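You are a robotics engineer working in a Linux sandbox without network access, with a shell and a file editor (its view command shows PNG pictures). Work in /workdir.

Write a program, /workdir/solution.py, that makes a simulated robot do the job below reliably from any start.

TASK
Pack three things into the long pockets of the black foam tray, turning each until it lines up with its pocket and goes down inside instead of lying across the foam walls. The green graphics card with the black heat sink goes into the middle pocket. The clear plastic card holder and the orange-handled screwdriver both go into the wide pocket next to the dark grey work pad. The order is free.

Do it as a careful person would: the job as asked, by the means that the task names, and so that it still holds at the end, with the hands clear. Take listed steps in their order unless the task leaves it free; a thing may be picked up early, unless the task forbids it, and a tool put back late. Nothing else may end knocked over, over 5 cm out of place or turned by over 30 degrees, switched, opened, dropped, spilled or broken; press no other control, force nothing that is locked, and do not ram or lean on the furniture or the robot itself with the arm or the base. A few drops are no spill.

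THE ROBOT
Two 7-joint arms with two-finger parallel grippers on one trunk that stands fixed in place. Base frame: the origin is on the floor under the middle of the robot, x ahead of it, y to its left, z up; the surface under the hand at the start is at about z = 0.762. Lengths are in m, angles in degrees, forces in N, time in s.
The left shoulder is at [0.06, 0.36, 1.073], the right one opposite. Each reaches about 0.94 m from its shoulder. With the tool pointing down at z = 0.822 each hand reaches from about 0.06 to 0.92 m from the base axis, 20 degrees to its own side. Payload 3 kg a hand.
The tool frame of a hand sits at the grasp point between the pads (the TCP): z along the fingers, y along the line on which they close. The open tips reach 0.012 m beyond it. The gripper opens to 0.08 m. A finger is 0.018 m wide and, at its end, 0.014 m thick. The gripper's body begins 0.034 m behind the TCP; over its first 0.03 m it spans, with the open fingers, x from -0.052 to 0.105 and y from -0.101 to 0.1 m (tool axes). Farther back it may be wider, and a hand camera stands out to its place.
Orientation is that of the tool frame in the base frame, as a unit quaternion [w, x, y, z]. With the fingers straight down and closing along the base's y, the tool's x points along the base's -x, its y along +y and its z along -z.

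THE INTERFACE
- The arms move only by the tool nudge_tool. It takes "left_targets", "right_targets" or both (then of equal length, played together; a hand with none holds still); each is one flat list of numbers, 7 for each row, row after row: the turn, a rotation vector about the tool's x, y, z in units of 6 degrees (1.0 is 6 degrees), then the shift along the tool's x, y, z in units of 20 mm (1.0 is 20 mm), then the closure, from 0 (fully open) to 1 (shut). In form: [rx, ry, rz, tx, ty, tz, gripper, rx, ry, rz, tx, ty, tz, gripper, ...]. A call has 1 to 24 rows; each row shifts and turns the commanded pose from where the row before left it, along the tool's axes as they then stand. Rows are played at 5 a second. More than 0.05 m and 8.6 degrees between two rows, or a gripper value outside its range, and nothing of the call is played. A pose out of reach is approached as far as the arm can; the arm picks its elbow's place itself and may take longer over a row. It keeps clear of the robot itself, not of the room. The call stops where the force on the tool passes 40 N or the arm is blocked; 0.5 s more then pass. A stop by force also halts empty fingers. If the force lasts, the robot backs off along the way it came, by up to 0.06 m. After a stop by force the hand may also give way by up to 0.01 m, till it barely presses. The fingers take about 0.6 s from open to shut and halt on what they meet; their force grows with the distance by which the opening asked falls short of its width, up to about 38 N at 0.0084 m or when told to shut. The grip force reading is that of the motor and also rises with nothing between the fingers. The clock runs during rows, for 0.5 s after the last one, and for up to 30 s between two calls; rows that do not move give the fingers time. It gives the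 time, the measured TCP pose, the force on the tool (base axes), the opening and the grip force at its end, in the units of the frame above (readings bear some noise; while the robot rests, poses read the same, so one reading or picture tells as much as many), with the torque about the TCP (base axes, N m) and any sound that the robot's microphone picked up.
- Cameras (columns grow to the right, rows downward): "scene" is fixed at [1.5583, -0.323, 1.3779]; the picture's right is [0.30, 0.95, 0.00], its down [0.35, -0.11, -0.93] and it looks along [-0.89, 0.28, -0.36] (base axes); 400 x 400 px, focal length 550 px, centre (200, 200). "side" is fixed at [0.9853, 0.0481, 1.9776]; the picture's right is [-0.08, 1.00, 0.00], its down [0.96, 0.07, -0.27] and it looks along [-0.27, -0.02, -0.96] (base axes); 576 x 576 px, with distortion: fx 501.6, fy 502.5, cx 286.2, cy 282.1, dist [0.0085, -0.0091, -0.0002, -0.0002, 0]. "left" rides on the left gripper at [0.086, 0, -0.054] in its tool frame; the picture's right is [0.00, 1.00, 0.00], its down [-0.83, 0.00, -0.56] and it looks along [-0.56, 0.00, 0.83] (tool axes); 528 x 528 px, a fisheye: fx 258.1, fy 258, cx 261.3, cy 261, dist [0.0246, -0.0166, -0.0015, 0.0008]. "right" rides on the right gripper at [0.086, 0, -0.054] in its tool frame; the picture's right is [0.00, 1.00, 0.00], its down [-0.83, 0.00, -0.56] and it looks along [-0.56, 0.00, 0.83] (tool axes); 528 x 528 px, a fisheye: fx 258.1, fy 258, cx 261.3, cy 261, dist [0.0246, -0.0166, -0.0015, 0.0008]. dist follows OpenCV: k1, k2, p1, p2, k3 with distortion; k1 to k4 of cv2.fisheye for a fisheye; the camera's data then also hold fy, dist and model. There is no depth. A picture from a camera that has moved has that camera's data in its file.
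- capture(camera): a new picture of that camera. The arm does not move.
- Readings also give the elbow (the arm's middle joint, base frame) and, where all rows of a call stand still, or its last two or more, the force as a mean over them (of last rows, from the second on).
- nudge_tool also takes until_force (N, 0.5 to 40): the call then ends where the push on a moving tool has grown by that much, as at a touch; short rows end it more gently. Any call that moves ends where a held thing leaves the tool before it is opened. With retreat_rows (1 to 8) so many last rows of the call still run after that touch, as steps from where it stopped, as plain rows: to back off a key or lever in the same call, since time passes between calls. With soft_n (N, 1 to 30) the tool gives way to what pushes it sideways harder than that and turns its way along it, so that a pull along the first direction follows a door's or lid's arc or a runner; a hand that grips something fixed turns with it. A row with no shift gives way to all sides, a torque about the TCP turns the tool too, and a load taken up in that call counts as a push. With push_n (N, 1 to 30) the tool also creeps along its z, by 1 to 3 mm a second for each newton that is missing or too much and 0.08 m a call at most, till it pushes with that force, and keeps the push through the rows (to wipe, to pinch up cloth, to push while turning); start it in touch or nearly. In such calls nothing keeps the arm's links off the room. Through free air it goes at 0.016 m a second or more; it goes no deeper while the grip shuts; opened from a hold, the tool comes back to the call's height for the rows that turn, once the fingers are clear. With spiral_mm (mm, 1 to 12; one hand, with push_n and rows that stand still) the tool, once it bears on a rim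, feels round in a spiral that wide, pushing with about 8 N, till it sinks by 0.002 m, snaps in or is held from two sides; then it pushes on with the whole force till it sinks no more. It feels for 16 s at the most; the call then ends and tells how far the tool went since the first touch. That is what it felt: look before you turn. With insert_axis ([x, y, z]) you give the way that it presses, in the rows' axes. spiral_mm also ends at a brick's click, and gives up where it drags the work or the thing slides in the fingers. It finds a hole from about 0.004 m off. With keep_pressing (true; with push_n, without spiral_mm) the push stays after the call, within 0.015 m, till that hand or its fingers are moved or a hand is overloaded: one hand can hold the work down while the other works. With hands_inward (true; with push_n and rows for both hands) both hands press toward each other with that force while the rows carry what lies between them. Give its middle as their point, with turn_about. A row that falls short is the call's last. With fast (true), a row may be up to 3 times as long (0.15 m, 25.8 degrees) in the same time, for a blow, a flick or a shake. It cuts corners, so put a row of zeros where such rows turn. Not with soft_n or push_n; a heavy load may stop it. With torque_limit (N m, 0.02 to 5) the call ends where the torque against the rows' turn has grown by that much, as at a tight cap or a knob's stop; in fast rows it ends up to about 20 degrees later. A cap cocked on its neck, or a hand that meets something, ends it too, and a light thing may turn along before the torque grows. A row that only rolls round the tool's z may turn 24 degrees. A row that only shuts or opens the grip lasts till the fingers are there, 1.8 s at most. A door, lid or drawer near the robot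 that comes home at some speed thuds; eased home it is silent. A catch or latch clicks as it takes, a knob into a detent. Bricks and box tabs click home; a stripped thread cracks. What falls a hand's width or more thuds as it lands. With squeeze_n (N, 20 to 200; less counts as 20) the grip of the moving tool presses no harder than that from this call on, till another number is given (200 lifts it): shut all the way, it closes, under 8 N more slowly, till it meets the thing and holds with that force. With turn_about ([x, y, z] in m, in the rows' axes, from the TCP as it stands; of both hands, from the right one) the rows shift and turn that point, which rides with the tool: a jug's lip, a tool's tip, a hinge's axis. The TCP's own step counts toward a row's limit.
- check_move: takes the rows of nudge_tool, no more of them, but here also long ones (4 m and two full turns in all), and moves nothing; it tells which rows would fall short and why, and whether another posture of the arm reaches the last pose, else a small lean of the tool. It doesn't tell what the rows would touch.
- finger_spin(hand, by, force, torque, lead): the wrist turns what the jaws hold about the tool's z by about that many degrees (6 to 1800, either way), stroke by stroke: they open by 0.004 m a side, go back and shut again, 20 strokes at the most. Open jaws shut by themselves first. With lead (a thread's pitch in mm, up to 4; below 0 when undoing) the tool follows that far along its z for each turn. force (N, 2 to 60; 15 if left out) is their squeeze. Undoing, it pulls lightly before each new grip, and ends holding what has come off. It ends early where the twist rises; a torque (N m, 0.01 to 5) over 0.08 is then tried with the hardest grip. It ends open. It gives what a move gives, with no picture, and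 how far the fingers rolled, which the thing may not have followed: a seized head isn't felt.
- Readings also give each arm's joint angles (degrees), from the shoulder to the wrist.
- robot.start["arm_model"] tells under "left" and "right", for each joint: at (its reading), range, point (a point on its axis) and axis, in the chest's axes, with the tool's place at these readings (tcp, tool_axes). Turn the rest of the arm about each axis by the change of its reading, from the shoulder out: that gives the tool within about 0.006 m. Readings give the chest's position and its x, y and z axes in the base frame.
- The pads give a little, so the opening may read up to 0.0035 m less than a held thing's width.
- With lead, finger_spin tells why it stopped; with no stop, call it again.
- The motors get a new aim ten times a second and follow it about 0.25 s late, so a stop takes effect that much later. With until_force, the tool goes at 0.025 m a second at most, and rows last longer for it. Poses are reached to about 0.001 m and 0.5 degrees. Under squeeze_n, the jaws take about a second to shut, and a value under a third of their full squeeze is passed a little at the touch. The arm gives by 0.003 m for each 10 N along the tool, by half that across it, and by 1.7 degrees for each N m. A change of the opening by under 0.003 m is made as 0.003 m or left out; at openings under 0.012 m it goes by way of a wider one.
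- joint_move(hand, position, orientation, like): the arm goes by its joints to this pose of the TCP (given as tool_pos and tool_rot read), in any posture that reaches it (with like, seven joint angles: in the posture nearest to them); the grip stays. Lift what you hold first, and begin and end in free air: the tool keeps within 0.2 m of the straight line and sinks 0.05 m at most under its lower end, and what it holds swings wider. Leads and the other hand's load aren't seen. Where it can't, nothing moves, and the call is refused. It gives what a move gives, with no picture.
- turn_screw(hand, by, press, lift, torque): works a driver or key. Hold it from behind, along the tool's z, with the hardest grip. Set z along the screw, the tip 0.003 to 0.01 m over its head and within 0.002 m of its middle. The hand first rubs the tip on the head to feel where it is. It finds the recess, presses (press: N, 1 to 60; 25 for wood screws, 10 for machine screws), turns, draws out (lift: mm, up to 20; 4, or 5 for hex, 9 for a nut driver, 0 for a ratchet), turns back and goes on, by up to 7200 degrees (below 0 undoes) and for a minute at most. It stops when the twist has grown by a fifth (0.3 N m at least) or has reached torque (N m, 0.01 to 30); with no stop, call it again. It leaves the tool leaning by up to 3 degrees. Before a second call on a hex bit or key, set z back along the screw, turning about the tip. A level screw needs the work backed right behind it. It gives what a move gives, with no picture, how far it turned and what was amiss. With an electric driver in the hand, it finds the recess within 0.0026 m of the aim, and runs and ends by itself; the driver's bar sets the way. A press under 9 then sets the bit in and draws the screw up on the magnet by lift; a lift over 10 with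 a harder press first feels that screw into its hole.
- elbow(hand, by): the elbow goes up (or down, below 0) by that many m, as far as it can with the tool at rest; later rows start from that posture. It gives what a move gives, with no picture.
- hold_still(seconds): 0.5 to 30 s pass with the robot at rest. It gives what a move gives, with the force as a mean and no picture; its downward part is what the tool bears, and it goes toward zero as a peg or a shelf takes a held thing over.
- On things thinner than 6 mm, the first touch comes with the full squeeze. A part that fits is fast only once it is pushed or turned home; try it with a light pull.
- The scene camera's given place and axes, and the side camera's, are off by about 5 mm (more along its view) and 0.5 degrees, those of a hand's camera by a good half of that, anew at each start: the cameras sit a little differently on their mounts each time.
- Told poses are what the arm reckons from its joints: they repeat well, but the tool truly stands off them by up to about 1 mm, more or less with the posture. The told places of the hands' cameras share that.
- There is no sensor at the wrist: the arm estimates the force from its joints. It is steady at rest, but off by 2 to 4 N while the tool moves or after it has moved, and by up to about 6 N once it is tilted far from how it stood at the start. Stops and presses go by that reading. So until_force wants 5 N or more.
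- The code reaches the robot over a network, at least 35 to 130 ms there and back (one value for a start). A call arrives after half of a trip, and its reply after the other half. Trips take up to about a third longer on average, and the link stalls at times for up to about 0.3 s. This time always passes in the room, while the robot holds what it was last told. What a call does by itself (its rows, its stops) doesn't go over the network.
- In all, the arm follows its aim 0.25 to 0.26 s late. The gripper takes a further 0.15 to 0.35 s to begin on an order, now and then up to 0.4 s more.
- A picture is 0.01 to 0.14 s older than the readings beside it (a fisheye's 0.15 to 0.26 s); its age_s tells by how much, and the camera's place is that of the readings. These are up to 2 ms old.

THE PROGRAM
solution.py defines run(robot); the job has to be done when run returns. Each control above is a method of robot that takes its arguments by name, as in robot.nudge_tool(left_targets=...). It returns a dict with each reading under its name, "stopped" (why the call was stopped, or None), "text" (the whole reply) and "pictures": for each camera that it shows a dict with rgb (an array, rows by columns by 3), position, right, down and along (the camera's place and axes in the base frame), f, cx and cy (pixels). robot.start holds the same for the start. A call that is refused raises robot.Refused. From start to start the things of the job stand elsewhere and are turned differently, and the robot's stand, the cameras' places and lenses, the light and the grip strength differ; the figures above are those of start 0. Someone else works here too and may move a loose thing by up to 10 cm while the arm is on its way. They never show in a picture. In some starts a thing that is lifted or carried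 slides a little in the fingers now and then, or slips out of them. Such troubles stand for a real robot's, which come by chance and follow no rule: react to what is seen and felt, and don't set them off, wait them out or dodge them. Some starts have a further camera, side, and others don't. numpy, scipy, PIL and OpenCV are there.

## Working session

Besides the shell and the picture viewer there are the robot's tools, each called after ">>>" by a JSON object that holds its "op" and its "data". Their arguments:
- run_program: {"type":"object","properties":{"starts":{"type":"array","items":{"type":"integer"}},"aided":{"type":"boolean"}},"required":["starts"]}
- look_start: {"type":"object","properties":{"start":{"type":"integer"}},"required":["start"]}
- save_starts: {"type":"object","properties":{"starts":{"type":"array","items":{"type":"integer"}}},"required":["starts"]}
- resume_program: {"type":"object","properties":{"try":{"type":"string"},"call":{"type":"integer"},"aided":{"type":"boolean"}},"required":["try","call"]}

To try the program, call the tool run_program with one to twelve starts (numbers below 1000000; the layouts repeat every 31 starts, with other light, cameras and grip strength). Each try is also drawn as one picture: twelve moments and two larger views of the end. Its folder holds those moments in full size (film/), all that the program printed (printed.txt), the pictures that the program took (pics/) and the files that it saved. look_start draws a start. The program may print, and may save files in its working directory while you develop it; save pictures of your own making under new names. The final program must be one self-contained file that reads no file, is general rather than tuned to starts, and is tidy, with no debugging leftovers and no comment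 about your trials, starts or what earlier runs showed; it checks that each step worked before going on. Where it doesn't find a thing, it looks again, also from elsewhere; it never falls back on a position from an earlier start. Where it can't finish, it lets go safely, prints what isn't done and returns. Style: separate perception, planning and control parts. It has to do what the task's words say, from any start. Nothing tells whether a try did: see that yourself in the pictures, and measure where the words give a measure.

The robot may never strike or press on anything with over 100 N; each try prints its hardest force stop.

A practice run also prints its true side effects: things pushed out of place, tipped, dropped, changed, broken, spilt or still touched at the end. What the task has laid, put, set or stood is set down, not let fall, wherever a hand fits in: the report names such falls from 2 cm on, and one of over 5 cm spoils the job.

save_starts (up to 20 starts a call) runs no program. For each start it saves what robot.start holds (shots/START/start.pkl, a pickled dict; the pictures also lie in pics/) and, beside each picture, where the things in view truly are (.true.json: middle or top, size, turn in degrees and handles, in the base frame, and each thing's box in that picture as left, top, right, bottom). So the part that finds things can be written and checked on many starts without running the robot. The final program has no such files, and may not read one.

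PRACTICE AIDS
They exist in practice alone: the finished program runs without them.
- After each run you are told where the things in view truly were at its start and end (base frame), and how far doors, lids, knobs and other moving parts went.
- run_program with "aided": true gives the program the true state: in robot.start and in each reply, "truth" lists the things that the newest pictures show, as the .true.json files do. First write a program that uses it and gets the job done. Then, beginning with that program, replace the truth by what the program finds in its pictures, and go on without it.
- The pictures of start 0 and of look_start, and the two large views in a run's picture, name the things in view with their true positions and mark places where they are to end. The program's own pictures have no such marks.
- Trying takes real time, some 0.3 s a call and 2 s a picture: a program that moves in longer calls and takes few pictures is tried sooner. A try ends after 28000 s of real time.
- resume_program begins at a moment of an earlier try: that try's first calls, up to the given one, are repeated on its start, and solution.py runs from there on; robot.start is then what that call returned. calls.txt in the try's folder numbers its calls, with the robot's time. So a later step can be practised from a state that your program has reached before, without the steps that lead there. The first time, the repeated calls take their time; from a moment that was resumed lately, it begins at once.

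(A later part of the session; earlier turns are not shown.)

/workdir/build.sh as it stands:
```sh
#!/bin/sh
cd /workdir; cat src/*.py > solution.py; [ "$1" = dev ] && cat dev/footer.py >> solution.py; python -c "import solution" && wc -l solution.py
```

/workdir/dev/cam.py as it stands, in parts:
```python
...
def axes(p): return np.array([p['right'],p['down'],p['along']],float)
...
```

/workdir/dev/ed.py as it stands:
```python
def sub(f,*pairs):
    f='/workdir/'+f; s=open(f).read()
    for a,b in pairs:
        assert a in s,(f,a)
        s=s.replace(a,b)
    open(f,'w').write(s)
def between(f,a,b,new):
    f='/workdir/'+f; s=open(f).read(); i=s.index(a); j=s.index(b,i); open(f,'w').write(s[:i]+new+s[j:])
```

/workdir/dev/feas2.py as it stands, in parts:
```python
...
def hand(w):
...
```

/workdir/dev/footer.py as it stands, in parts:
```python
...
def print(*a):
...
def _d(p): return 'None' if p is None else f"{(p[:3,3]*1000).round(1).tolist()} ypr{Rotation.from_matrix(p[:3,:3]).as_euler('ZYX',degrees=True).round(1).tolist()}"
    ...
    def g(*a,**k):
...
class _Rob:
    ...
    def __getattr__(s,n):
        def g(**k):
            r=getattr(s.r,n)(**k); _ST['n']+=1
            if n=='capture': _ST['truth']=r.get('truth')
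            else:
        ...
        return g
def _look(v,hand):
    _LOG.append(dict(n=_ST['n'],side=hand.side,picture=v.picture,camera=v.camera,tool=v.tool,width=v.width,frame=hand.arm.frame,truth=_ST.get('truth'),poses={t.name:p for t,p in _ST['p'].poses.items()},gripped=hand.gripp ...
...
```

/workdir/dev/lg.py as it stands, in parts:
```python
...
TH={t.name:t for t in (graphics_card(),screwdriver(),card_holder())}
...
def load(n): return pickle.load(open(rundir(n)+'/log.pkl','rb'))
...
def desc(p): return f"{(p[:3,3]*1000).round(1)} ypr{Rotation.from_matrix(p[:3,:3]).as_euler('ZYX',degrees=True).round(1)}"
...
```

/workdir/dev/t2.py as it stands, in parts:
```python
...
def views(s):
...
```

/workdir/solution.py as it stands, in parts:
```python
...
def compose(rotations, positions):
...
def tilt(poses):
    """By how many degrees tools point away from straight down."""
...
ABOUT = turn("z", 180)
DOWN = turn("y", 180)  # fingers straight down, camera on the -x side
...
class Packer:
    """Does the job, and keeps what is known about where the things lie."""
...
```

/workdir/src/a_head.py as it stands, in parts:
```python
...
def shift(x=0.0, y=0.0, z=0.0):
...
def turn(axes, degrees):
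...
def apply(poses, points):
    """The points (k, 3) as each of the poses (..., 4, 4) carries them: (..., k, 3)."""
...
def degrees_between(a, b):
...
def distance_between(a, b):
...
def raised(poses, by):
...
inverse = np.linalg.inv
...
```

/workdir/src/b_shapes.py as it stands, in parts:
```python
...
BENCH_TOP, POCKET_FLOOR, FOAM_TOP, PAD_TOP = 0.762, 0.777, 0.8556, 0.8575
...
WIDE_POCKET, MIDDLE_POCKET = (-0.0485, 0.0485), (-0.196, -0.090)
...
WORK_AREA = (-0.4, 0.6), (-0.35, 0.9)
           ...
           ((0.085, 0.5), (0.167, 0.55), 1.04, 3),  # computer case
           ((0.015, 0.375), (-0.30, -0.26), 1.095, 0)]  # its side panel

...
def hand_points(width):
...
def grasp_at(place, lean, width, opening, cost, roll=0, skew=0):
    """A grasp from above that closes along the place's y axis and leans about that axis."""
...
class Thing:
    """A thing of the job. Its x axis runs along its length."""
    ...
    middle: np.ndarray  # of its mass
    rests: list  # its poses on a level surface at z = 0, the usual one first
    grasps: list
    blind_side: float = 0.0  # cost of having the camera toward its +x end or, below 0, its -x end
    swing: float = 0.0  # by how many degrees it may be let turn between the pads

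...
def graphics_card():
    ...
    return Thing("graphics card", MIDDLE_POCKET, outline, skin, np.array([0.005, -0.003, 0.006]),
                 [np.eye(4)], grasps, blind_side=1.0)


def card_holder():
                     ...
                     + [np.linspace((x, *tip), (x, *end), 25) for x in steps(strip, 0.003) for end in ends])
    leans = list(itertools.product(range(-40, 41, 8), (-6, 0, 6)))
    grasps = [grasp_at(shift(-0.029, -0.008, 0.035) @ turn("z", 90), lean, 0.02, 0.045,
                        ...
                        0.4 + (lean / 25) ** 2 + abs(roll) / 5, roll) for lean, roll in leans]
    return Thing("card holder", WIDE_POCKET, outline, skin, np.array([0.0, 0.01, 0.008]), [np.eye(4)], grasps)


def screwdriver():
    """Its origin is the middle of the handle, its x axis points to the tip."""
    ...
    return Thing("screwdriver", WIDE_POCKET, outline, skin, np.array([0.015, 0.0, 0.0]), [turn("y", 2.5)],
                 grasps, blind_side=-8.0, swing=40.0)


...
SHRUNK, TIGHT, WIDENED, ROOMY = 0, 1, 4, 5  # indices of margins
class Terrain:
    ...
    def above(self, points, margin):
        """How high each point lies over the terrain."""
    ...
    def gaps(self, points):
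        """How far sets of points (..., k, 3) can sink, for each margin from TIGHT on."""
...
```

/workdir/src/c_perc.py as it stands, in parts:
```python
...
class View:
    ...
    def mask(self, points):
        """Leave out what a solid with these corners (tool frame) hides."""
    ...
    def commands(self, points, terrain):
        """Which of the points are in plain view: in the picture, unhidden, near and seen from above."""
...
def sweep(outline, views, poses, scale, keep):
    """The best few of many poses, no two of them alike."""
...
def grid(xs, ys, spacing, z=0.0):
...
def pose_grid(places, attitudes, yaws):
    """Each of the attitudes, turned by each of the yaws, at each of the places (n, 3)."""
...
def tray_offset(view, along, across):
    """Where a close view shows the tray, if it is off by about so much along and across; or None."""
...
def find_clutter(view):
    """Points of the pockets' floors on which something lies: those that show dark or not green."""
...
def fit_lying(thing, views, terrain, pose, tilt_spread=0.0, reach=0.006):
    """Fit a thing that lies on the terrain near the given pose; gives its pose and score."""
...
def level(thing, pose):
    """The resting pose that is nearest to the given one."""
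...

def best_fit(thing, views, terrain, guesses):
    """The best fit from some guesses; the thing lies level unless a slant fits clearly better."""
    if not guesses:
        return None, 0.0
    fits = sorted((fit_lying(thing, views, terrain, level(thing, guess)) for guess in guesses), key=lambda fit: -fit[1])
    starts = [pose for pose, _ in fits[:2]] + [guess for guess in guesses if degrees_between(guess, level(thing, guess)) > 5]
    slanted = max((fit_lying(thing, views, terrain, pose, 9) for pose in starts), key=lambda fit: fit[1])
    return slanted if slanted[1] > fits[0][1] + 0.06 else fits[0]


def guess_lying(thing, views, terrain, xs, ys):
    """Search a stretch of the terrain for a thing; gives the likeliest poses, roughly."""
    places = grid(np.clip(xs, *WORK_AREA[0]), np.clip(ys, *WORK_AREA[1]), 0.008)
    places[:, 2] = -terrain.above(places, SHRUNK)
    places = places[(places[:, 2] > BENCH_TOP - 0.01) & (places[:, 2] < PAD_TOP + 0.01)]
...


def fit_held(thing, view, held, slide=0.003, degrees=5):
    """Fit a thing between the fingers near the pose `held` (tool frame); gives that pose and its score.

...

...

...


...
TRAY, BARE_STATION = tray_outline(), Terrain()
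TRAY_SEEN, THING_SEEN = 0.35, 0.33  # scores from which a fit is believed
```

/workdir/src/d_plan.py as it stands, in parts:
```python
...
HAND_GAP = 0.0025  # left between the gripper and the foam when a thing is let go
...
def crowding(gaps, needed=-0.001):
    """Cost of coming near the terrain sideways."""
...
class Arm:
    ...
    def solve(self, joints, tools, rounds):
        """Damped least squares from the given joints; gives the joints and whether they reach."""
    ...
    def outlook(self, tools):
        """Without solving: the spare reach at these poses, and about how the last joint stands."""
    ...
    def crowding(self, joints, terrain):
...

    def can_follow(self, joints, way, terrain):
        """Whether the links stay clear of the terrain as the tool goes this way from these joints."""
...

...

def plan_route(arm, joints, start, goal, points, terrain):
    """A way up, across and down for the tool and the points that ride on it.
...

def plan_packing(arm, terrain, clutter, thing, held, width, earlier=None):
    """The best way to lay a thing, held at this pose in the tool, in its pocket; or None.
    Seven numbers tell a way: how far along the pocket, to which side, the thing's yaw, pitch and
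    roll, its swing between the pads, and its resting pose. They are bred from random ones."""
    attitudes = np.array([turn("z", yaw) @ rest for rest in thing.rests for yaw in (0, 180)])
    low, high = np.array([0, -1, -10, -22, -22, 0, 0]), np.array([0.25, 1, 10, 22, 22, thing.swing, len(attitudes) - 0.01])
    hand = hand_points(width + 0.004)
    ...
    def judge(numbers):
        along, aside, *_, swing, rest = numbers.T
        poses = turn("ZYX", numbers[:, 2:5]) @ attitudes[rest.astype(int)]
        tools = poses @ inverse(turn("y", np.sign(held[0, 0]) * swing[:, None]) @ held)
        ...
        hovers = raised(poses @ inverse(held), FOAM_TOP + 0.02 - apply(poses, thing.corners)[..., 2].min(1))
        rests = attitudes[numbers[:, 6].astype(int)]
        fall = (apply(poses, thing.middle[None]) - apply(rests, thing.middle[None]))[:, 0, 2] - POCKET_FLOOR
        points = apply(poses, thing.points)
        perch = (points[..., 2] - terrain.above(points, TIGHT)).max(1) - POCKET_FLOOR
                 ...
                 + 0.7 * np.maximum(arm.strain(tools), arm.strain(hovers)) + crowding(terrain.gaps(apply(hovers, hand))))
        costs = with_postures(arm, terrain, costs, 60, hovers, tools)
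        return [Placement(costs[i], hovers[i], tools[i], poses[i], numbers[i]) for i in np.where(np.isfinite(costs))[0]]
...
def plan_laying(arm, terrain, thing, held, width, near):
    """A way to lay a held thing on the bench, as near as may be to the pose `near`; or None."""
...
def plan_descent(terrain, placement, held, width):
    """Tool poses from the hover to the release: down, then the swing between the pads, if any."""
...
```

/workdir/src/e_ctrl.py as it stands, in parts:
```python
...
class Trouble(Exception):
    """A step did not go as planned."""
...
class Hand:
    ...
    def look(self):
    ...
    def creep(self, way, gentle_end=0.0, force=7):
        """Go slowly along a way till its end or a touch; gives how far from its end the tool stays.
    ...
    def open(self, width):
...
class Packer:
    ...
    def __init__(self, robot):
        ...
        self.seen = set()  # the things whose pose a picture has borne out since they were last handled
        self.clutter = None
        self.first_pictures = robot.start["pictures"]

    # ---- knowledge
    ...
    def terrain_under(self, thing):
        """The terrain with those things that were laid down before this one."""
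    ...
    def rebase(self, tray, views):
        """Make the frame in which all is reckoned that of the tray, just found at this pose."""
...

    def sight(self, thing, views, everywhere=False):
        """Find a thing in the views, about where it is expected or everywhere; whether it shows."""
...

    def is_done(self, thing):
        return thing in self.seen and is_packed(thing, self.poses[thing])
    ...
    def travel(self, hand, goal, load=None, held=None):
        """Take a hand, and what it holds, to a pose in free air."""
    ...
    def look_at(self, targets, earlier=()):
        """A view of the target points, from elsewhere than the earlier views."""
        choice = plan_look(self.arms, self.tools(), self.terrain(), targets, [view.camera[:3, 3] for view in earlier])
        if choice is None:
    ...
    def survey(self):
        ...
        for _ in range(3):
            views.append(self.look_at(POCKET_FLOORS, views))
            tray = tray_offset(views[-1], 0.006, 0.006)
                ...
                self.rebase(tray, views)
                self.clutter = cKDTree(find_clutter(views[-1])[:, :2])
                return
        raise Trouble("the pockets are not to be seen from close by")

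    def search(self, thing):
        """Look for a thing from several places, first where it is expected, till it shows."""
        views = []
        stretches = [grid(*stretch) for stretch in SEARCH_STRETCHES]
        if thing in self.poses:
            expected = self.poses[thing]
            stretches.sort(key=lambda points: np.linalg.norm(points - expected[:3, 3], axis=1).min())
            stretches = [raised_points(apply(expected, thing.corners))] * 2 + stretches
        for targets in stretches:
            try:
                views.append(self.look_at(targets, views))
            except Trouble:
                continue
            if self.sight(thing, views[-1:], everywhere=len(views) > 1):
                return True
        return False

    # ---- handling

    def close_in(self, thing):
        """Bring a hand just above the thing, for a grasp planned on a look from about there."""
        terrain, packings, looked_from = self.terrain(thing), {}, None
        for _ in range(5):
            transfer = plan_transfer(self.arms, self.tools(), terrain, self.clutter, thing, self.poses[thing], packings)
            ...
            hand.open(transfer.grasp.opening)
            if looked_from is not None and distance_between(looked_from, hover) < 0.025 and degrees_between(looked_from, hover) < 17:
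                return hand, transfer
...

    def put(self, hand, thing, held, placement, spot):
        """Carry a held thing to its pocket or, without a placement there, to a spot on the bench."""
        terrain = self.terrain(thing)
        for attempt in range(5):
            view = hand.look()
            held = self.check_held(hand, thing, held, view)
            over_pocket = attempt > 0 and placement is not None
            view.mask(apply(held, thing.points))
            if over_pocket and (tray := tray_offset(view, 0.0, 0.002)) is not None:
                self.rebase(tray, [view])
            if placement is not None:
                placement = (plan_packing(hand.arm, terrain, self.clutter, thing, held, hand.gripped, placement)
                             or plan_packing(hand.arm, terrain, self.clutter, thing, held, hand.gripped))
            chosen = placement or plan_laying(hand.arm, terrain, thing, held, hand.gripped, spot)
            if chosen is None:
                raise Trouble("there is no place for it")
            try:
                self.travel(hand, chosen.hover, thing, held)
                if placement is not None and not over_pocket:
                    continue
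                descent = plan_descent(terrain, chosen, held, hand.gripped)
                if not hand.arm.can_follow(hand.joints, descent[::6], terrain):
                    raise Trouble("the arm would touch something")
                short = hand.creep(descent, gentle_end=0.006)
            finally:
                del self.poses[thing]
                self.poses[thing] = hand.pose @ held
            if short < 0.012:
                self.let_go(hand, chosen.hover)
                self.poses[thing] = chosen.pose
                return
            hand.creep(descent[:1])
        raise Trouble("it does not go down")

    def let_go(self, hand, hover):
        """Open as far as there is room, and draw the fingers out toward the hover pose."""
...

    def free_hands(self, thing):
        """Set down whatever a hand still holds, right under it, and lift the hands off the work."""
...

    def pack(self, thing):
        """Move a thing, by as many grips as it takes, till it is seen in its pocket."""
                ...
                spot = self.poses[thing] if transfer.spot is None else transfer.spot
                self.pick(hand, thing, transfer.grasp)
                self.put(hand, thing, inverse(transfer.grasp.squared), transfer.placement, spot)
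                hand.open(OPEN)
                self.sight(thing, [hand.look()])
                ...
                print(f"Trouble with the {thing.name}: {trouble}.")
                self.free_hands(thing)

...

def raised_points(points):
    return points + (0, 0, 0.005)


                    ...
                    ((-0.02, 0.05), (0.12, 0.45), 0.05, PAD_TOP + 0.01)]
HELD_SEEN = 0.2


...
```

View /workdir/start0/pics/000_side.png

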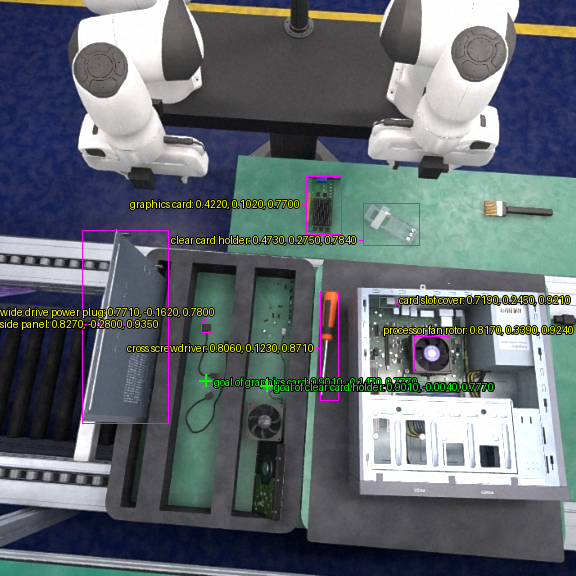

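```bash
cd /workdir; python - <<'E'
import json,glob
j=json.load(open(glob.glob('shots/0/pics/*side.true.json')[0]))
for t in (j if isinstance(j,list) else j.get('things',j)): print(t)
E
for r in 005_start0 008_start4 009_start8 009_start11; do echo == $r; f=runs/$r/trace.txt; [ -f $f ] || f=runs/$r/printed.txt; grep -n -B7 -A4 "left the tool" $f | cut -c1-230; done
```

```text
{'name': 'graphics card', 'centre': [0.422, 0.102, 0.77], 'size': [0.015, 0.156, 0.085], 'yaw': -90.0, 'tilt': 89, 'foot_top_z': [0.761, 0.778], 'box': [306, 176, 341, 234]}
{'name': 'foam tray cable pocket', 'top': [0.901, -0.147, 0.777], 'size': [0.106, 0.537], 'yaw': -90.0}
{'name': 'cross screwdriver', 'centre': [0.806, 0.123, 0.871], 'size': [0.242, 0.032, 0.028], 'yaw': -3.0, 'tilt': 2, 'foot_top_z': [0.852, 0.89], 'box': [320, 291, 338, 400]}
{'name': 'foam tray screw pocket', 'top': [0.901, -0.004, 0.777], 'size': [0.097, 0.537], 'yaw': -90.0}
{'name': 'clear card holder', 'centre': [0.473, 0.275, 0.784], 'size': [0.074, 0.14, 0.044], 'yaw': -29.0, 'tilt': 0, 'foot_top_z': [0.762, 0.806], 'box': [363, 203, 419, 245]}
{'name': 'card slot cover', 'centre': [0.719, 0.245, 0.921], 'size': [0.016, 0.015, 0.092], 'yaw': -87.0, 'tilt': 0, 'foot_top_z': [0.875, 0.967], 'box': [379, 297, 395, 307]}
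{'name': 'side panel', 'centre': [0.827, -0.28, 0.935], 'size': [0.315, 0.353, 0.018], 'yaw': 90.0, 'tilt': 95, 'foot_top_z': [0.777, 1.092], 'box': [82, 230, 168, 423]}
{'name': 'power supply fan rotor', 'centre': [0.715, 0.477, 0.963], 'moves': 'turns', 'axis': [1.0, 0.05, 0.0], 'pivot': [0.701, 0.476, 0.963], 'now': 0.0, 'shut_open': [0.0, 360.0]}
{'name': 'processor fan rotor', 'centre': [0.817, 0.339, 0.924], 'moves': 'turns', 'axis': [0.0, 0.0, 1.0], 'pivot': [0.817, 0.339, 0.91], 'now': -0.0, 'shut_open': [0.0, 360.0], 'box': [414, 336, 449, 371]}
{'name': 'wide drive power plug', 'centre': [0.771, -0.162, 0.78], 'size': [0.022, 0.006, 0.018], 'yaw': 97.0, 'tilt': 90, 'foot_top_z': [0.777, 0.783], 'box': [201, 323, 211, 332]}
== 005_start0
40-grip 1 0.0192 37.4 None 56.0 []
41-left t 57.4 to [0.4694 0.2438 0.93  ] err mm [0.1 0.8 0. ] deg 0.0 stop None F [-0.2, -1.3, -1.3] w 0.0192 q [18.5, -7.2, -2.7, 150.7, -0.9, 36.4, -12.4] []
42-[{'name': 'clear card holder', 'centre': [0.474, 0.276, 0.916], 'size': [0.074, 0.14, 0.044], 'yaw': -29.0, 'tilt': 0, 'foot_top_z': [0.894, 0.939]}]
43-left t 60.1 to [0.74  0.008 0.93 ] err mm [ 0.4 -1.2 -0.3] deg 0.11 stop None F [-0.6, 0.0, 0.2] w 0.0192 q [22.7, 49.9, 7.6, 63.9, -6.3, 66.7, -59.9] []
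44-[{'name': 'clear card holder', 'centre': [0.77, 0.021, 0.915], 'size': [0.074, 0.14, 0.044], 'yaw': -91.0, 'tilt': 1, 'foot_top_z': [0.892, 0.938]}]
45-left t 61.0 to [0.74  0.008 0.93 ] err mm [-0.1  0.5  0.3] deg 0.11 stop None F [-0.4, -0.9, -0.6] w 0.0192 q [22.6, 49.5, 7.6, 64.5, -6.3, 66.5, -59.9] []
46-left t 63.6 to [0.47 0.27 0.93] err mm [ 0.6  0.3 -1.7] deg 0.35 stop None F [-0.5, -1.1, -0.2] w 0.0192 q [14.1, -7.7, -1.9, 151.6, 0.1, 36.0, -17.0] []
47:left t 66.6 to [0.47 0.27 0.78] err mm [ 0.2  0.  83.6] deg 0.2 stop stopped in row 4 (left hand): the held thing left the tool; the commanded pose is now the measured one F [-0.8, -0.1, 1.1] w 0.0 q [14.1, 2.6, -1.7, 152.7, 0.
48-grip 0.4 0.0483 0.0 None 68.0 []
49-left t 69.4 to [0.47 0.27 1.  ] err mm [ 0.6  0.3 -0.1] deg 0.0 stop None F [-1.0, 0.3, -0.5] w 0.0483 q [13.7, -16.5, -1.4, 147.9, -0.1, 48.5, -16.9] []
== 008_start4
59-[171s c68] look: #12 left tool [-183.5, 405.6, 857.3] ypr[-117.0, -0.4, 0.2] q [8.0, 63.0, -6.0, 51.0, 6.0, 67.0, -158.0] (0.0)
60-[171s c68] sight: card holder True [-152.6, 399.1, 762.2] ypr[-26.8, 0.0, 0.0] [0.84, 0.84, 0.84, 0.84, 0.37, 0.54, 0.84, 0.84, 0.84] (0.6)
61-[171s c68] plan_transfer: left cost 5.8 grasp [-29.0, -8.0, 35.0] ypr[-90.0, 0.0, 0.0] open 0.045 spot [-165.3, 160.5, 762.0] ypr[-20.0, 0.0, 0.0] (0.7)
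62-[177s c70] creep: short 1.2 F [-1.9, 1.4, -0.4] (0.0)
63-[179s c71] grip: True w 0.0192 (0.0)
64-[182s c73] look: #13 left tool [-182.3, 407.6, 856.8] ypr[-116.9, -0.4, 0.2] q [8.0, 64.0, -5.0, 49.0, 5.0, 67.0, -158.0] (0.0)
65-[182s c73] check_held: card holder change [-0.5, -0.3, 0.8] ypr[-0.0, -0.6, -0.0] [0.7, 0.71, 0.71] w 0.0192 (0.2)
66:   stop c74: stopped in row 10 (left hand): the held thing left the tool; the comma F [-0.5, 1.5, 1.3] w 0.0 z 0.8591
67-Trouble with the card holder: it has left the fingers.
68-[202s c81] look: #14 left tool [-170.8, 135.1, 1059.5] ypr[-104.7, -0.3, 0.1] q [32.0, 21.0, -9.0, 91.0, 4.0, 68.0, -128.0] (0.0)
69-[202s c81] sight: card holder True [-163.2, 194.9, 762.3] ypr[-20.4, 0.0, 0.0] [0.84, 0.84, 0.38, 0.55, 0.36, 0.36, 0.85, 0.84, 0.84] (0.7)
70-[202s c81] plan_transfer: right cost 3.3 grasp [-29.0, -8.0, 35.0] ypr[90.0, -8.0, 0.0] open 0.045 spot None (2.3)
== 009_start8
69-[208s c84] sight: card holder True [-191.9, 244.5, 762.0] ypr[100.6, 0.0, 0.0] [0.42, 0.74, 0.34, 0.22, 0.25, 0.2, 0.75, 0.43, 0.12, 0.15] (0.5)
70-[208s c84] plan_transfer: left cost 5.9 grasp [-29.0, -8.0, 35.0] ypr[-90.0, 0.0, 0.0] open 0.045 spot [-229.8, 198.4, 762.0] ypr[100.0, 0.0, 0.0] (2.4)
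71-[222s c88] look: #14 left tool [-179.6, 216.7, 855.5] ypr[10.6, 0.1, 0.2] q [11.0, 40.0, 8.0, 92.0, -7.0, 48.0, -13.0] (0.0)
72-[222s c88] sight: card holder True [-188.2, 246.5, 762.0] ypr[100.3, 0.0, 0.0] [0.86, 0.86, 0.51, 0.34, 0.41, 0.86, 0.86, 0.86, 0.86, 0.86] (0.6)
73-[222s c88] plan_transfer: left cost 4.4 grasp [-29.0, -8.0, 35.0] ypr[-90.0, 0.0, 0.0] open 0.045 spot [-229.8, 198.4, 762.0] ypr[100.0, 0.0, 0.0] (0.5)
74-[228s c90] creep: short 0.9 F [-0.7, 1.5, 0.3] (0.0)
75-[229s c91] grip: True w 0.0192 (0.0)
76:   stop c92: in row 9 (left hand): the held thing left the tool; the commanded pose i F [-0.3, -1.2, -0.8] w 0.0 z 0.8323
77-   !! creep: it has left the fingers
78-Trouble with the card holder: it has left the fingers.
79-[238s c97] look: #15 left tool [-153.0, 254.8, 1005.1] ypr[15.0, -0.2, -0.1] q [10.0, 38.0, 8.0, 73.0, -5.0, 69.0, -12.0] (0.0)
80-[238s c97] sight: card holder True [-187.0, 246.2, 762.0] ypr[100.6, 0.0, 0.0] [0.9, 0.57, 0.9, 0.42, 0.9, 0.44, 0.9, 0.9, 0.9, 0.9] (0.6)
== 009_start11
61-[188s] elbow right pred [22.0, 61.0, 36.0, 65.0, -35.0, 64.0, -67.0] real [23.0, 60.0, 34.0, 65.0, -32.0, 64.0, -68.0] sw 29 -> [33.0, 56.0, 16.0, 66.0, -16.0, 60.0, -75.0] sw 14 dt 1.3 moved 0.5
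62-[190s c72] look: #12 right tool [-265.9, 156.0, 858.3] ypr[170.0, 0.1, -0.1] q [33.0, 56.0, 17.0, 66.0, -16.0, 60.0, -75.0] (0.0)
63-[190s c72] sight: card holder True [-261.6, 125.3, 762.0] ypr[-100.2, 0.0, 0.0] [0.86, 0.86, 0.38, 0.86, 0.37, 0.32, 0.87, 0.87, 0.86, 0.87] (0.6)
64-[190s c72] plan_transfer: right cost 0.6 grasp [-29.0, -8.0, 35.0] ypr[-90.0, 0.0, 0.0] open 0.045 spot None (0.2)
65-[192s] elbow right pred [33.0, 56.0, 17.0, 66.0, -16.0, 61.0, -74.0] real [33.0, 56.0, 16.0, 65.0, -16.0, 61.0, -75.0] sw 14 -> [33.0, 56.0, 16.0, 65.0, -16.0, 60.0, -75.0] sw 14 dt 0.9 moved 0.1
66-[197s c75] creep: short 0.3 F [-0.5, 2.1, 1.8] (0.0)
67-[199s c76] grip: True w 0.0191 (0.0)
68:   stop c77: in row 11 (right hand): the held thing left the tool; the commanded pose F [-0.8, 0.7, -1.0] w 0.0 z 0.843
69-   !! creep: it has left the fingers
70-Trouble with the card holder: it has left the fingers.
71-[205s] elbow right pred [33.0, 42.0, 19.0, 69.0, -13.0, 71.0, -68.0] real [33.0, 42.0, 19.0, 69.0, -13.0, 71.0, -68.0] sw 13 -> [33.0, 42.0, 19.0, 69.0, -13.0, 71.0, -68.0] sw 13 dt 0.9 moved 0.2
72-[208s c82] look: #13 right tool [-294.7, 135.2, 1002.0] ypr[165.0, 0.0, -0.0] q [33.0, 42.0, 19.0, 69.0, -13.0, 71.0, -68.0] (0.0)
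```

```bash
cd /workdir/dev; cp -r ../src ../src_bak3; python - <<'E'
from ed import *
sub('src/b_shapes.py',
 ("""           ((0.015, 0.375), (-0.30, -0.26), 1.095, 0)]  # its side panel""",
  """           ((0.015, 0.375), (-0.30, -0.257), 0.98, 0),  # its side panel, which leans outward
           ((0.015, 0.375), (-0.30, -0.269), 1.095, 0)]"""),
 ("""    grasps: list
""","""    grasps: list
    sure_score: float  # from which a fit is believed where the thing was not expected
"""),
 ("[np.eye(4)], grasps, blind_side=1.0)","[np.eye(4)], grasps, 0.48, blind_side=1.0)"),
 ("[np.eye(4)], grasps)\n","[np.eye(4)], grasps, 0.6)\n"),
 ("grasps, blind_side=-8.0","grasps, 0.55, blind_side=-8.0"))
between('src/d_plan.py','    def can_follow','def plan_route','''    def usual_joints(self, tools):
        """Joints from which solving for these poses leads to the posture with the elbow up."""
        home_way, ways = self.tool[:3, 3] - self.pivots[1], (inverse(self.frame) @ tools)[:, :3, 3] - self.pivots[1]
        joints = np.tile(self.home, (len(ways), 1))
        joints[:, 0] += self.axes[0, 2] * (np.arctan2(ways[:, 1], ways[:, 0]) - np.arctan2(home_way[1], home_way[0]))
        joints[:, 6] = self.outlook(tools)[1]
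        return joints

    def posture_cost(self, terrain, stages, joints):
        """Cost of the links coming near the terrain while the tool goes through these poses."""
        joints = self.usual_joints(stages[0]) if joints is None else np.tile(joints, (len(stages[0]), 1))
        cost = np.zeros(len(joints))
        for tools in stages:
            joints, reached = self.solve(joints, tools, 14)
            cost = np.maximum(cost, np.where(reached, self.crowding(joints, terrain), np.inf))
        return cost


def with_postures(arm, terrain, costs, count, *stages, joints=None):
    """The costs with those of the arm's posture; all but the `count` cheapest are ruled out.

    The arm comes from the given joints or, with none, stands in its usual posture."""
    best = np.argsort(costs)[:count]
    best = best[np.isfinite(costs[best])]
    total = np.full(len(costs), np.inf)
    if len(best):
        total[best] = costs[best] + arm.posture_cost(terrain, [stage[best] for stage in stages], joints)
    return total


''')
sub('src/d_plan.py',
 ("held, width, earlier=None):","held, width, earlier=None, joints=None):"),
 ("costs = with_postures(arm, terrain, costs, 60, hovers, tools)","costs = with_postures(arm, terrain, costs, 60, hovers, tools, joints=joints)"))
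sub('src/e_ctrl.py',
 ("""                placement = (plan_packing(hand.arm, terrain, self.clutter, thing, held, hand.gripped, placement)
                             or plan_packing(hand.arm, terrain, self.clutter, thing, held, hand.gripped))
""","""                task = hand.arm, terrain, self.clutter, thing, held, hand.gripped
                placement = (plan_packing(*task, placement, hand.joints if over_pocket else None)
                             or plan_packing(*task))
"""),
 ("""                if not hand.arm.can_follow(hand.joints, descent[::6], terrain):
                    raise Trouble("the arm would touch something")
""",""))
E
grep -n "plan_packing\|can_follow" ../src/*.py
```

```text
../src/d_plan.py:228:    numbers: np.ndarray = None  # those from which plan_packing made it
../src/d_plan.py:231:def plan_packing(arm, terrain, clutter, thing, held, width, earlier=None, joints=None):
../src/d_plan.py:341:            packings[key] = plan_packing(arms[side], terrain, clutter, thing, inverse(grasp.squared), grasp.width)
../src/e_ctrl.py:313:                placement = (plan_packing(*task, placement, hand.joints if over_pocket else None)
../src/e_ctrl.py:314:                             or plan_packing(*task))
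```

```bash
cd /workdir/dev; python - <<'E'
from ed import *
between('src/e_ctrl.py','    def put(self','    def let_go','''    def put(self, hand, thing, held, placement, spot):
        """Carry a held thing to its pocket or, without a placement there, to a spot on the bench."""
        terrain = self.terrain(thing)
        for _ in range(6):
            view = hand.look()
            held = self.check_held(hand, thing, held, view)
            if placement is not None:
                joints = None
                if is_near(view.tool, placement.hover):
                    view.mask(apply(held, thing.points))
                    self.adjust_frame(view)
                    joints = hand.joints
                task = hand.arm, terrain, self.clutter, thing, held, hand.gripped
                placement = plan_packing(*task, placement, joints) or plan_packing(*task, None, joints)
            chosen = placement or plan_laying(hand.arm, terrain, thing, held, hand.gripped, spot)
            if chosen is None:
                raise Trouble("there is no place for it")
            try:
                self.travel(hand, chosen.hover, thing, held)
                if placement is not None and not is_near(view.tool, placement.hover):
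                    continue
                descent = plan_descent(terrain, chosen, held, hand.gripped)
                short = hand.creep(descent, gentle_end=0.006)
            finally:
                self.expect_under(thing, hand.pose @ held)
            if short < 0.012:
                self.let_go(hand, chosen.hover)
                self.poses[thing] = chosen.pose
                return
            self.clutter = cKDTree(np.vstack([self.clutter.data, apply(chosen.pose, thing.skin)[:, :2]]))
            hand.creep(descent[:1])
        raise Trouble("it does not go down")

''')
between('src/e_ctrl.py','    def free_hands','    def pack(self','''    def free_hands(self):
        """Set down whatever a hand still holds, right under it, and lift the hands off the work."""
        for hand in self.hands.values():
            try:
                if hand.gripped:
                    hover = hand.pose
                    room = BARE_STATION.gaps(apply(hover, hand_points(hand.width)))[TIGHT] - HAND_GAP
                    hand.creep(raised(hover, -max(room, 0.001))[None], gentle_end=0.02)
                    self.let_go(hand, hover)
                elif hand.closure == 1.0:
                    hand.open(0.03)
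            except Trouble:
                pass
            rise = FOAM_TOP + 0.03 - hand.pose[2, 3]
            if rise > 0 and BARE_STATION.gaps(apply(hand.pose, hand_points(hand.width)))[-1] < 0.02:
                hand.creep(raised(hand.pose, rise)[None])

''')
between('src/e_ctrl.py','    def sight(self','    def is_done','''    def adjust_frame(self, view):
        """Shift the frame across the pockets to where this close view shows them, if it does."""
        tray = tray_offset(view, 0.0, 0.002)
        if tray is not None:
            self.rebase(tray, [view])

    def expect_under(self, thing, pose):
        """Expect a thing on top of whatever lies under this pose."""
        del self.poses[thing]
        self.poses[thing] = raised(pose, -self.terrain().above(apply(pose, thing.points), SHRUNK).min())

    def sight(self, thing, views, everywhere=False, slants=LEVEL):
        """Find a thing in the views, about where it is expected or everywhere; whether it shows."""
        terrain, expected = self.terrain_under(thing), self.poses.get(thing)
        area = WORK_AREA if everywhere or expected is None else expected[:2, 3:] + (-0.14, 0.14)
        pose, score = best_fit(thing, views, terrain, guess_lying(thing, views, terrain, *area, slants))
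        needed = thing.sure_score
        if expected is None:
            needed -= BENEFIT_OF_DOUBT
        else:
            near = best_fit(thing, views, terrain, [expected])
            if near[1] > max(needed - BENEFIT_OF_DOUBT, score - 0.1):
                (pose, score), needed = near, 0.0
        if score < needed:
            return False
        self.poses[thing] = pose
        self.seen.add(thing)
        return True

''')
between('src/e_ctrl.py','    def search(self','    # ---- handling','''    def search(self, thing):
        """Look for a thing from several places, first where it is expected, till it shows."""
        stretches = [grid(*stretch) for stretch in SEARCH_STRETCHES]
        closer_looks = 0
        if thing in self.poses:
            expected = self.poses[thing]
            stretches.sort(key=lambda points: np.linalg.norm(points - expected[:3, 3], axis=1).min())
            around = grid(*(expected[:2, 3:] + (-0.08, 0.08)), 0.04)
            around[:, 2] = 0.02 - BARE_STATION.above(around, SHRUNK)
            stretches, closer_looks = [around[around[:, 2] < PAD_TOP + 0.03]] * 2 + stretches, 2
        for number, targets in enumerate(stretches):
            try:
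                view = self.look_at(targets, self.search_eyes)
            except Trouble:
                continue
            self.search_eyes.append(view.camera[:3, 3])
            if self.sight(thing, [view], everywhere=number > 0):
                return True
            if number < closer_looks and self.sight(thing, [view], slants=SLANTS):
                return True
        return False

''')
sub('src/e_ctrl.py',
 ("self.free_hands(thing)","self.free_hands()"),
 ("        self.clutter = None\n","        self.clutter = None\n        self.search_eyes = []  # from where the thing at hand has been looked for\n"),
 ("targets, [view.camera[:3, 3] for view in earlier])","targets, earlier)"),
 ("from elsewhere than the earlier views","from elsewhere than the earlier places of the camera"),
 ("self.look_at(POCKET_FLOORS, views))","self.look_at(POCKET_FLOORS, [view.camera[:3, 3] for view in views]))"),
 ("                self.clutter = cKDTree(find_clutter(views[-1])[:, :2])\n","""                self.clutter = cKDTree(find_clutter(views[-1])[:, :2])
                for thing in self.things:
                    self.sight(thing, views[-1:])
"""),
 ("looked_from is not None and distance_between(looked_from, hover) < 0.025 and degrees_between(looked_from, hover) < 17","looked_from is not None and is_near(looked_from, hover)"),
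 ("                self.pick(hand, thing, transfer.grasp)\n","                self.pick(hand, thing, transfer.grasp)\n                self.search_eyes.clear()\n"),
 ("def raised_points(points):\n    return points + (0, 0, 0.005)\n","def is_near(a, b):\n    return distance_between(a, b) < 0.025 and degrees_between(a, b) < 17\n"),
 ("HELD_SEEN = 0.2\n",""),
)
between('src/c_perc.py','def guess_lying','def fit_held','''def guess_lying(thing, views, terrain, xs, ys, slants):
    """Search a stretch of the terrain for a thing; gives the likeliest poses, roughly.

    It is tried at a slant only where that brings it lower than lying level."""
    places = grid(np.clip(xs, *WORK_AREA[0]), np.clip(ys, *WORK_AREA[1]), 0.008)
    places[:, 2] = -terrain.above(places, SHRUNK)
    places = places[(places[:, 2] > BENCH_TOP - 0.01) & (places[:, 2] < PAD_TOP + 0.01)]
    places = places[np.any([view.commands(places + (0, 0, 0.02), terrain) for view in views], 0)]
    if not len(places):
        return []
    guesses = []
    for rest in thing.rests:
        likely, level_heights = [], None
        for slant in slants:
            poses = pose_grid(places, [turn("YX", slant) @ shift(*-apply(rest, thing.middle[None])[0]) @ rest],
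                              np.arange(0, 360, 9))
            for part in np.array_split(poses, 1 + len(poses) // 10000):
                part[:, 2, 3] -= terrain.above(apply(part, np.float32(thing.corners)), SHRUNK).min(1)
            heights = apply(poses, np.float32(thing.middle[None]))[:, 0, 2]
            level_heights = heights if level_heights is None else level_heights
            likely.append(poses[heights <= level_heights])
        guesses += sweep(thing.outline, views, np.vstack(likely), 0.005, 6 if rest is thing.rests[0] else 3)
    return [pose.astype(float) for pose in guesses]


''')
sub('src/c_perc.py',
 ("TRAY_SEEN, THING_SEEN = 0.35, 0.33  # scores from which a fit is believed",
  """TRAY_SEEN, HELD_SEEN = 0.35, 0.2  # scores from which a fit is believed
BENEFIT_OF_DOUBT = 0.15  # by so much a thing may score less where it is expected
LEVEL = [(0, 0)]
SLANTS = LEVEL + [(pitch, roll) for pitch in (-55, -35, -17, 0, 17, 35, 55) for roll in (-30, 0, 30) if pitch or roll]"""))
E
cd ..; ./build.sh dev
```

```text
1542 solution.py
```

```bash
cd /workdir/dev; sed -i 's/hand_points(hand.width)))\[TIGHT\] - HAND_GAP/hand_points(hand.width)))[0] - HAND_GAP/' ../src/e_ctrl.py; cat t1.py | head -30; python - <<'E'
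from lg import *
from scipy.spatial import ConvexHull
for n in ('card holder','graphics card'):
    t=TH[n]; h=ConvexHull(t.skin); eq=np.unique(h.equations.round(4),axis=0)
    for e in eq:
        nrm,d=e[:3],e[3]; hgt=-(nrm@t.middle+d); foot=t.middle+hgt*nrm
        ins=(h.equations[:,:3]@foot+h.equations[:,3]).max()
        if ins<3e-4:
            R=Rotation.align_vectors([[0,0,-1]],[nrm])[0]
            up=-nrm; pitch=np.degrees(-np.arcsin(up[0])); roll=np.degrees(np.arctan2(up[1],up[2]))
            print(n,nrm.round(2),round(hgt*1000,1),round(ins*1000,2),'YX',round(pitch,1),round(roll,1),(turn('YX',(pitch,roll))[:3,:3]@nrm).round(2))
E
```

```text
import pickle,time,sys
import glob
exec(compile(''.join(open(f).read() for f in sorted(glob.glob('/workdir/src/*.py'))),'all','exec'))
from summ import truth
from base import q2R
def mkview(P,r,h,fix=np.eye(4),mask=True):
    tool=compose(q2R(r[h+'_tool_rot']),r[h+'_tool_pos']); R=Rotation.from_matrix(np.array([P['right'],P['down'],P['along']]).T).as_matrix()
    cam=compose(R,P['position']); cam=tool@fix@inverse(tool)@cam
    v=View(P,cam,tool,r[h+'_width']); return v.mask_hand() if mask else v
def station(s):
    t=truth(s)['foam tray screw pocket']; return shift(*t['top'][:2])@turn('z',t['yaw']+90)@shift(-.2685)
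def draw(v,o,pose,k=2,im=None):
    if im is None:
        im=v.picture['rgb'].copy(); im[v.clear==0]//=2; im=cv2.resize(im,None,fx=k,fy=k,interpolation=cv2.INTER_CUBIC)
    seen=inverse(v.camera)@pose
    if o.round_about_x:
        a,r=seen[:3,0],seen[:3,3]; s=np.cross(a,r)*np.sign(a@r); s/=np.linalg.norm(s); seen[:3,1]=s; seen[:3,2]=np.cross(a,s)
    for u in v.pixels(apply(seen,o.points)): cv2.circle(im,(int((u[0]+.5)*k),int((u[1]+.5)*k)),1,(255,0,255),-1)
    return im
def calib(vs):
    return refine(fingers_outline(),vs,np.eye(4),(.003,.003,.003,0,0,0),(.003,.002,.001,.0006))
def toolview(P,r,h):
    v=mkview(P,r,h,mask=False); v.camera=inverse(v.tool)@v.camera; v.tool=np.eye(4); return v
card holder [-1. -0. -0.] 68.5 0.0 YX -90.0 0.0 [-0.  0. -1.]
card holder [-0. -0. -1.] 8.0 0.0 YX -0.0 0.0 [ 0.  0. -1.]
card holder [-0.    0.99  0.12] 25.5 -0.03 YX -0.0 -96.8 [ 0. -0. -1.]
card holder [ 0.  1. -0.] 25.5 0.0 YX 0.0 -90.0 [ 0.  0. -1.]
card holder [0.22 0.18 0.96] 21.8 -0.03 YX 13.0 -169.6 [ 0.  0. -1.]
card holder [ 1. -0. -0.] 68.5 0.0 YX 90.0 0.0 [ 0.  0. -1.]
graphics card [-1. -0. -0.] 84.0 0.0 YX -90.0 0.0 [-0.  0. -1.]
graphics card [-0. -0. -1.] 6.0 0.0 YX -0.0 0.0 [ 0.  0. -1.]
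graphics card [ 0. -1. -0.] 39.2 0.0 YX 0.2 90.0 [-0. -0. -1.]
graphics card [ 0.01 -0.    1.  ] 8.4 -0.04 YX 0.4 180.0 [-0. -0. -1.]
graphics card [0.1 1.  0. ] 37.1 -0.03 YX 5.7 -90.0 [ 0.  0. -1.]
```

```bash
cd /workdir/dev; python lg.py 9.21:10n,11n,13n
```

```text
(no output)
```

View /workdir/dev/m.png

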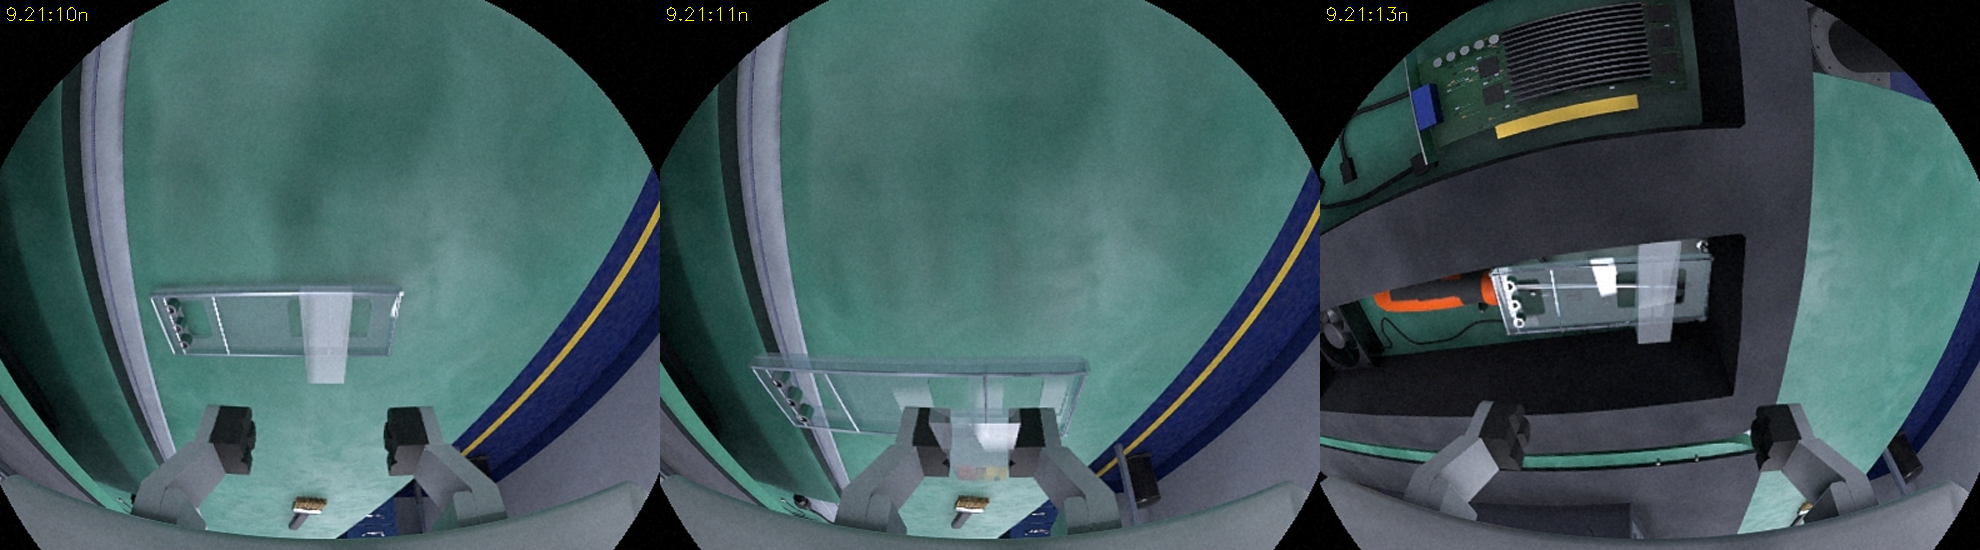

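```bash
cd /workdir/dev; python - <<'E'
from ed import *
between('src/b_shapes.py','    leans = list(itertools','def screwdriver','''    upturned, on_edge = turn("YX", (13, -170)), turn("x", -93)
    grasps = [grasp_at(place, lean, width, opening, cost + (lean / 25) ** 2 + abs(roll) / 5, roll)
              for place, leans, width, opening, cost in (
                  (shift(-0.029, -0.008, 0.035) @ turn("z", 90), range(-56, 41, 8), 0.02, 0.045, 0.0),
                  (shift(0.012, 0.012, 0.015), range(-40, 41, 8), 0.0475, 0.068, 0.4),
                  (shift(0.0, 0.012, 0.002) @ turn("x", 180), range(-40, 41, 8), 0.0475, 0.068, 0.4))
              for lean in leans for roll in (-6, 0, 6)]
    return Thing("card holder", WIDE_POCKET, outline, skin, np.array([0.0, 0.01, 0.008]),
                 [np.eye(4), upturned, on_edge], grasps, 0.6)


''')
sub('src/d_plan.py',
("""    attitudes = np.array([turn("z", yaw) @ rest for rest in thing.rests for yaw in (0, 180)])
""","""    flat = min(thing.rests[:2], key=lambda rest: tilt(rest @ inverse(held)))
    attitudes = np.array([flat, ABOUT @ flat])
"""),
("and its resting pose.","and which end comes first."),
("len(attitudes) - 0.01])","1.99])"),
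("along, aside, *_, swing, rest = numbers.T","along, aside, *_, swing, end = numbers.T"),
("attitudes[rest.astype(int)]","attitudes[end.astype(int)]"),
("""        rests = attitudes[numbers[:, 6].astype(int)]
        fall = (apply(poses, thing.middle[None]) - apply(rests, thing.middle[None]))[:, 0, 2] - POCKET_FLOOR
""","""        fall = (apply(poses, thing.middle[None]) - apply(flat, thing.middle[None]))[:, 0, 2] - POCKET_FLOOR
"""))
sub('src/b_shapes.py',("the usual one first","the usual one first, then upside down"))
between('src/c_perc.py','def best_fit','def guess_lying','''def best_fit(thing, views, terrain, guesses):
    """The best fit from some guesses; the thing lies level and upright unless else fits clearly better."""
    def merit(fit):
        return fit[1] - 0.05 * (fit[0][2, 2] < 0.5)

    if not guesses:
        return None, 0.0
    fits = sorted((fit_lying(thing, views, terrain, level(thing, guess)) for guess in guesses), key=merit, reverse=True)
    starts = [pose for pose, _ in fits[:2]] + [guess for guess in guesses if degrees_between(guess, level(thing, guess)) > 5]
    slanted = max((fit_lying(thing, views, terrain, pose, 9) for pose in starts), key=merit)
    return slanted if merit(slanted) > merit(fits[0]) + 0.06 else fits[0]


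''')
sub('dev/footer.py',
("            r=getattr(s.r,n)(**k); _ST['n']+=1\n","""            r=_drop(s.r,k) if n=='nudge_tool' else None
            r=r or getattr(s.r,n)(**k); _ST['n']+=1
"""),
("def _look(v,hand):","""DROP=dict(name=None,n=0); ONLY=None
#CONFIG
_DR=np.random.default_rng()
def _drop(rob,k):
    if not DROP['n'] or _ST.get('thing')!=DROP['name']: return
    side='left' if 'left_targets' in k else 'right'; h=_ST['p'].hands[side]
    if not h.gripped: return
    if 'mode' not in DROP:
        DROP['mode']=_DR.choice(DROP.get('modes',['cross','cross','cross','high','hover'])); DROP['x']=_DR.uniform(-.11,.03); DROP['z0']=h.pose[2,3]
    rows=np.reshape(k[side+'_targets'],(-1,7)).copy(); p=h.pose
    for i,r in enumerate(rows):
        p0=p; p=p@compose(Rotation.from_rotvec(np.radians(6*r[:3])).as_matrix(),r[3:6]*.02); m=DROP['mode']
        if (m=='cross' and p[0,3]>DROP['x'] and p[2,3]>.89) or (m=='high' and p[2,3]>.91) or (m=='hover' and p[0,3]>0 and p0[2,3]>.9>=p[2,3]):
            rows[i:,6]=1-(h.gripped+.014)/.08; k=dict(k); k[side+'_targets']=rows[:i+4].ravel().tolist(); rob.nudge_tool(**k)
            rob.nudge_tool(**{side+'_targets':[0,0,0,0,0,0,rows[i,6]]*3})
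            print('DROP',m,_d(p@inverse(DOWN))); DROP['n']-=1; del DROP['mode']
            return rob.nudge_tool(**{side+'_targets':[0,0,0,0,0,0,1]})
_pack=Packer.pack
def _pk2(s,t):
    _ST['thing']=t.name
    if ONLY and t.name not in ONLY: return
    _pack(s,t)
Packer.pack=_pk2
def _look(v,hand):"""))
E
cat > ../build.sh <<'E'
#!/bin/sh
cd /workdir; cat src/*.py > solution.py; [ "$1" = dev ] && sed "s/^#CONFIG/$2/" dev/footer.py >> solution.py; python -c "import solution" && wc -l solution.py
E
cd ..; ./build.sh dev; cd dev; python - <<'E'
from lg import *
t=TH['card holder']; print(len(t.grasps)); 
for r in t.rests: print(desc(r), np.ptp(apply(r,t.skin)[:,2]), sorted(round(float(tilt(r@g.pose))) for g in t.grasps)[:20:2])
E
```

```text
1572 solution.py
186
[0. 0. 0.] ypr[0. 0. 0.] 0.044 [0, 0, 6, 6, 6, 6, 8, 8, 8, 8]
[ 0.   0.  31.5] ypr[   0.   13. -170.] 0.048956896491373345 [5, 6, 10, 11, 12, 14, 15, 16, 16, 17]
[ 0.  0. 36.] ypr[  0.   0. -93.] 0.0716198482922011 [37, 37, 37, 45, 45, 45, 53, 53, 53, 61]
```

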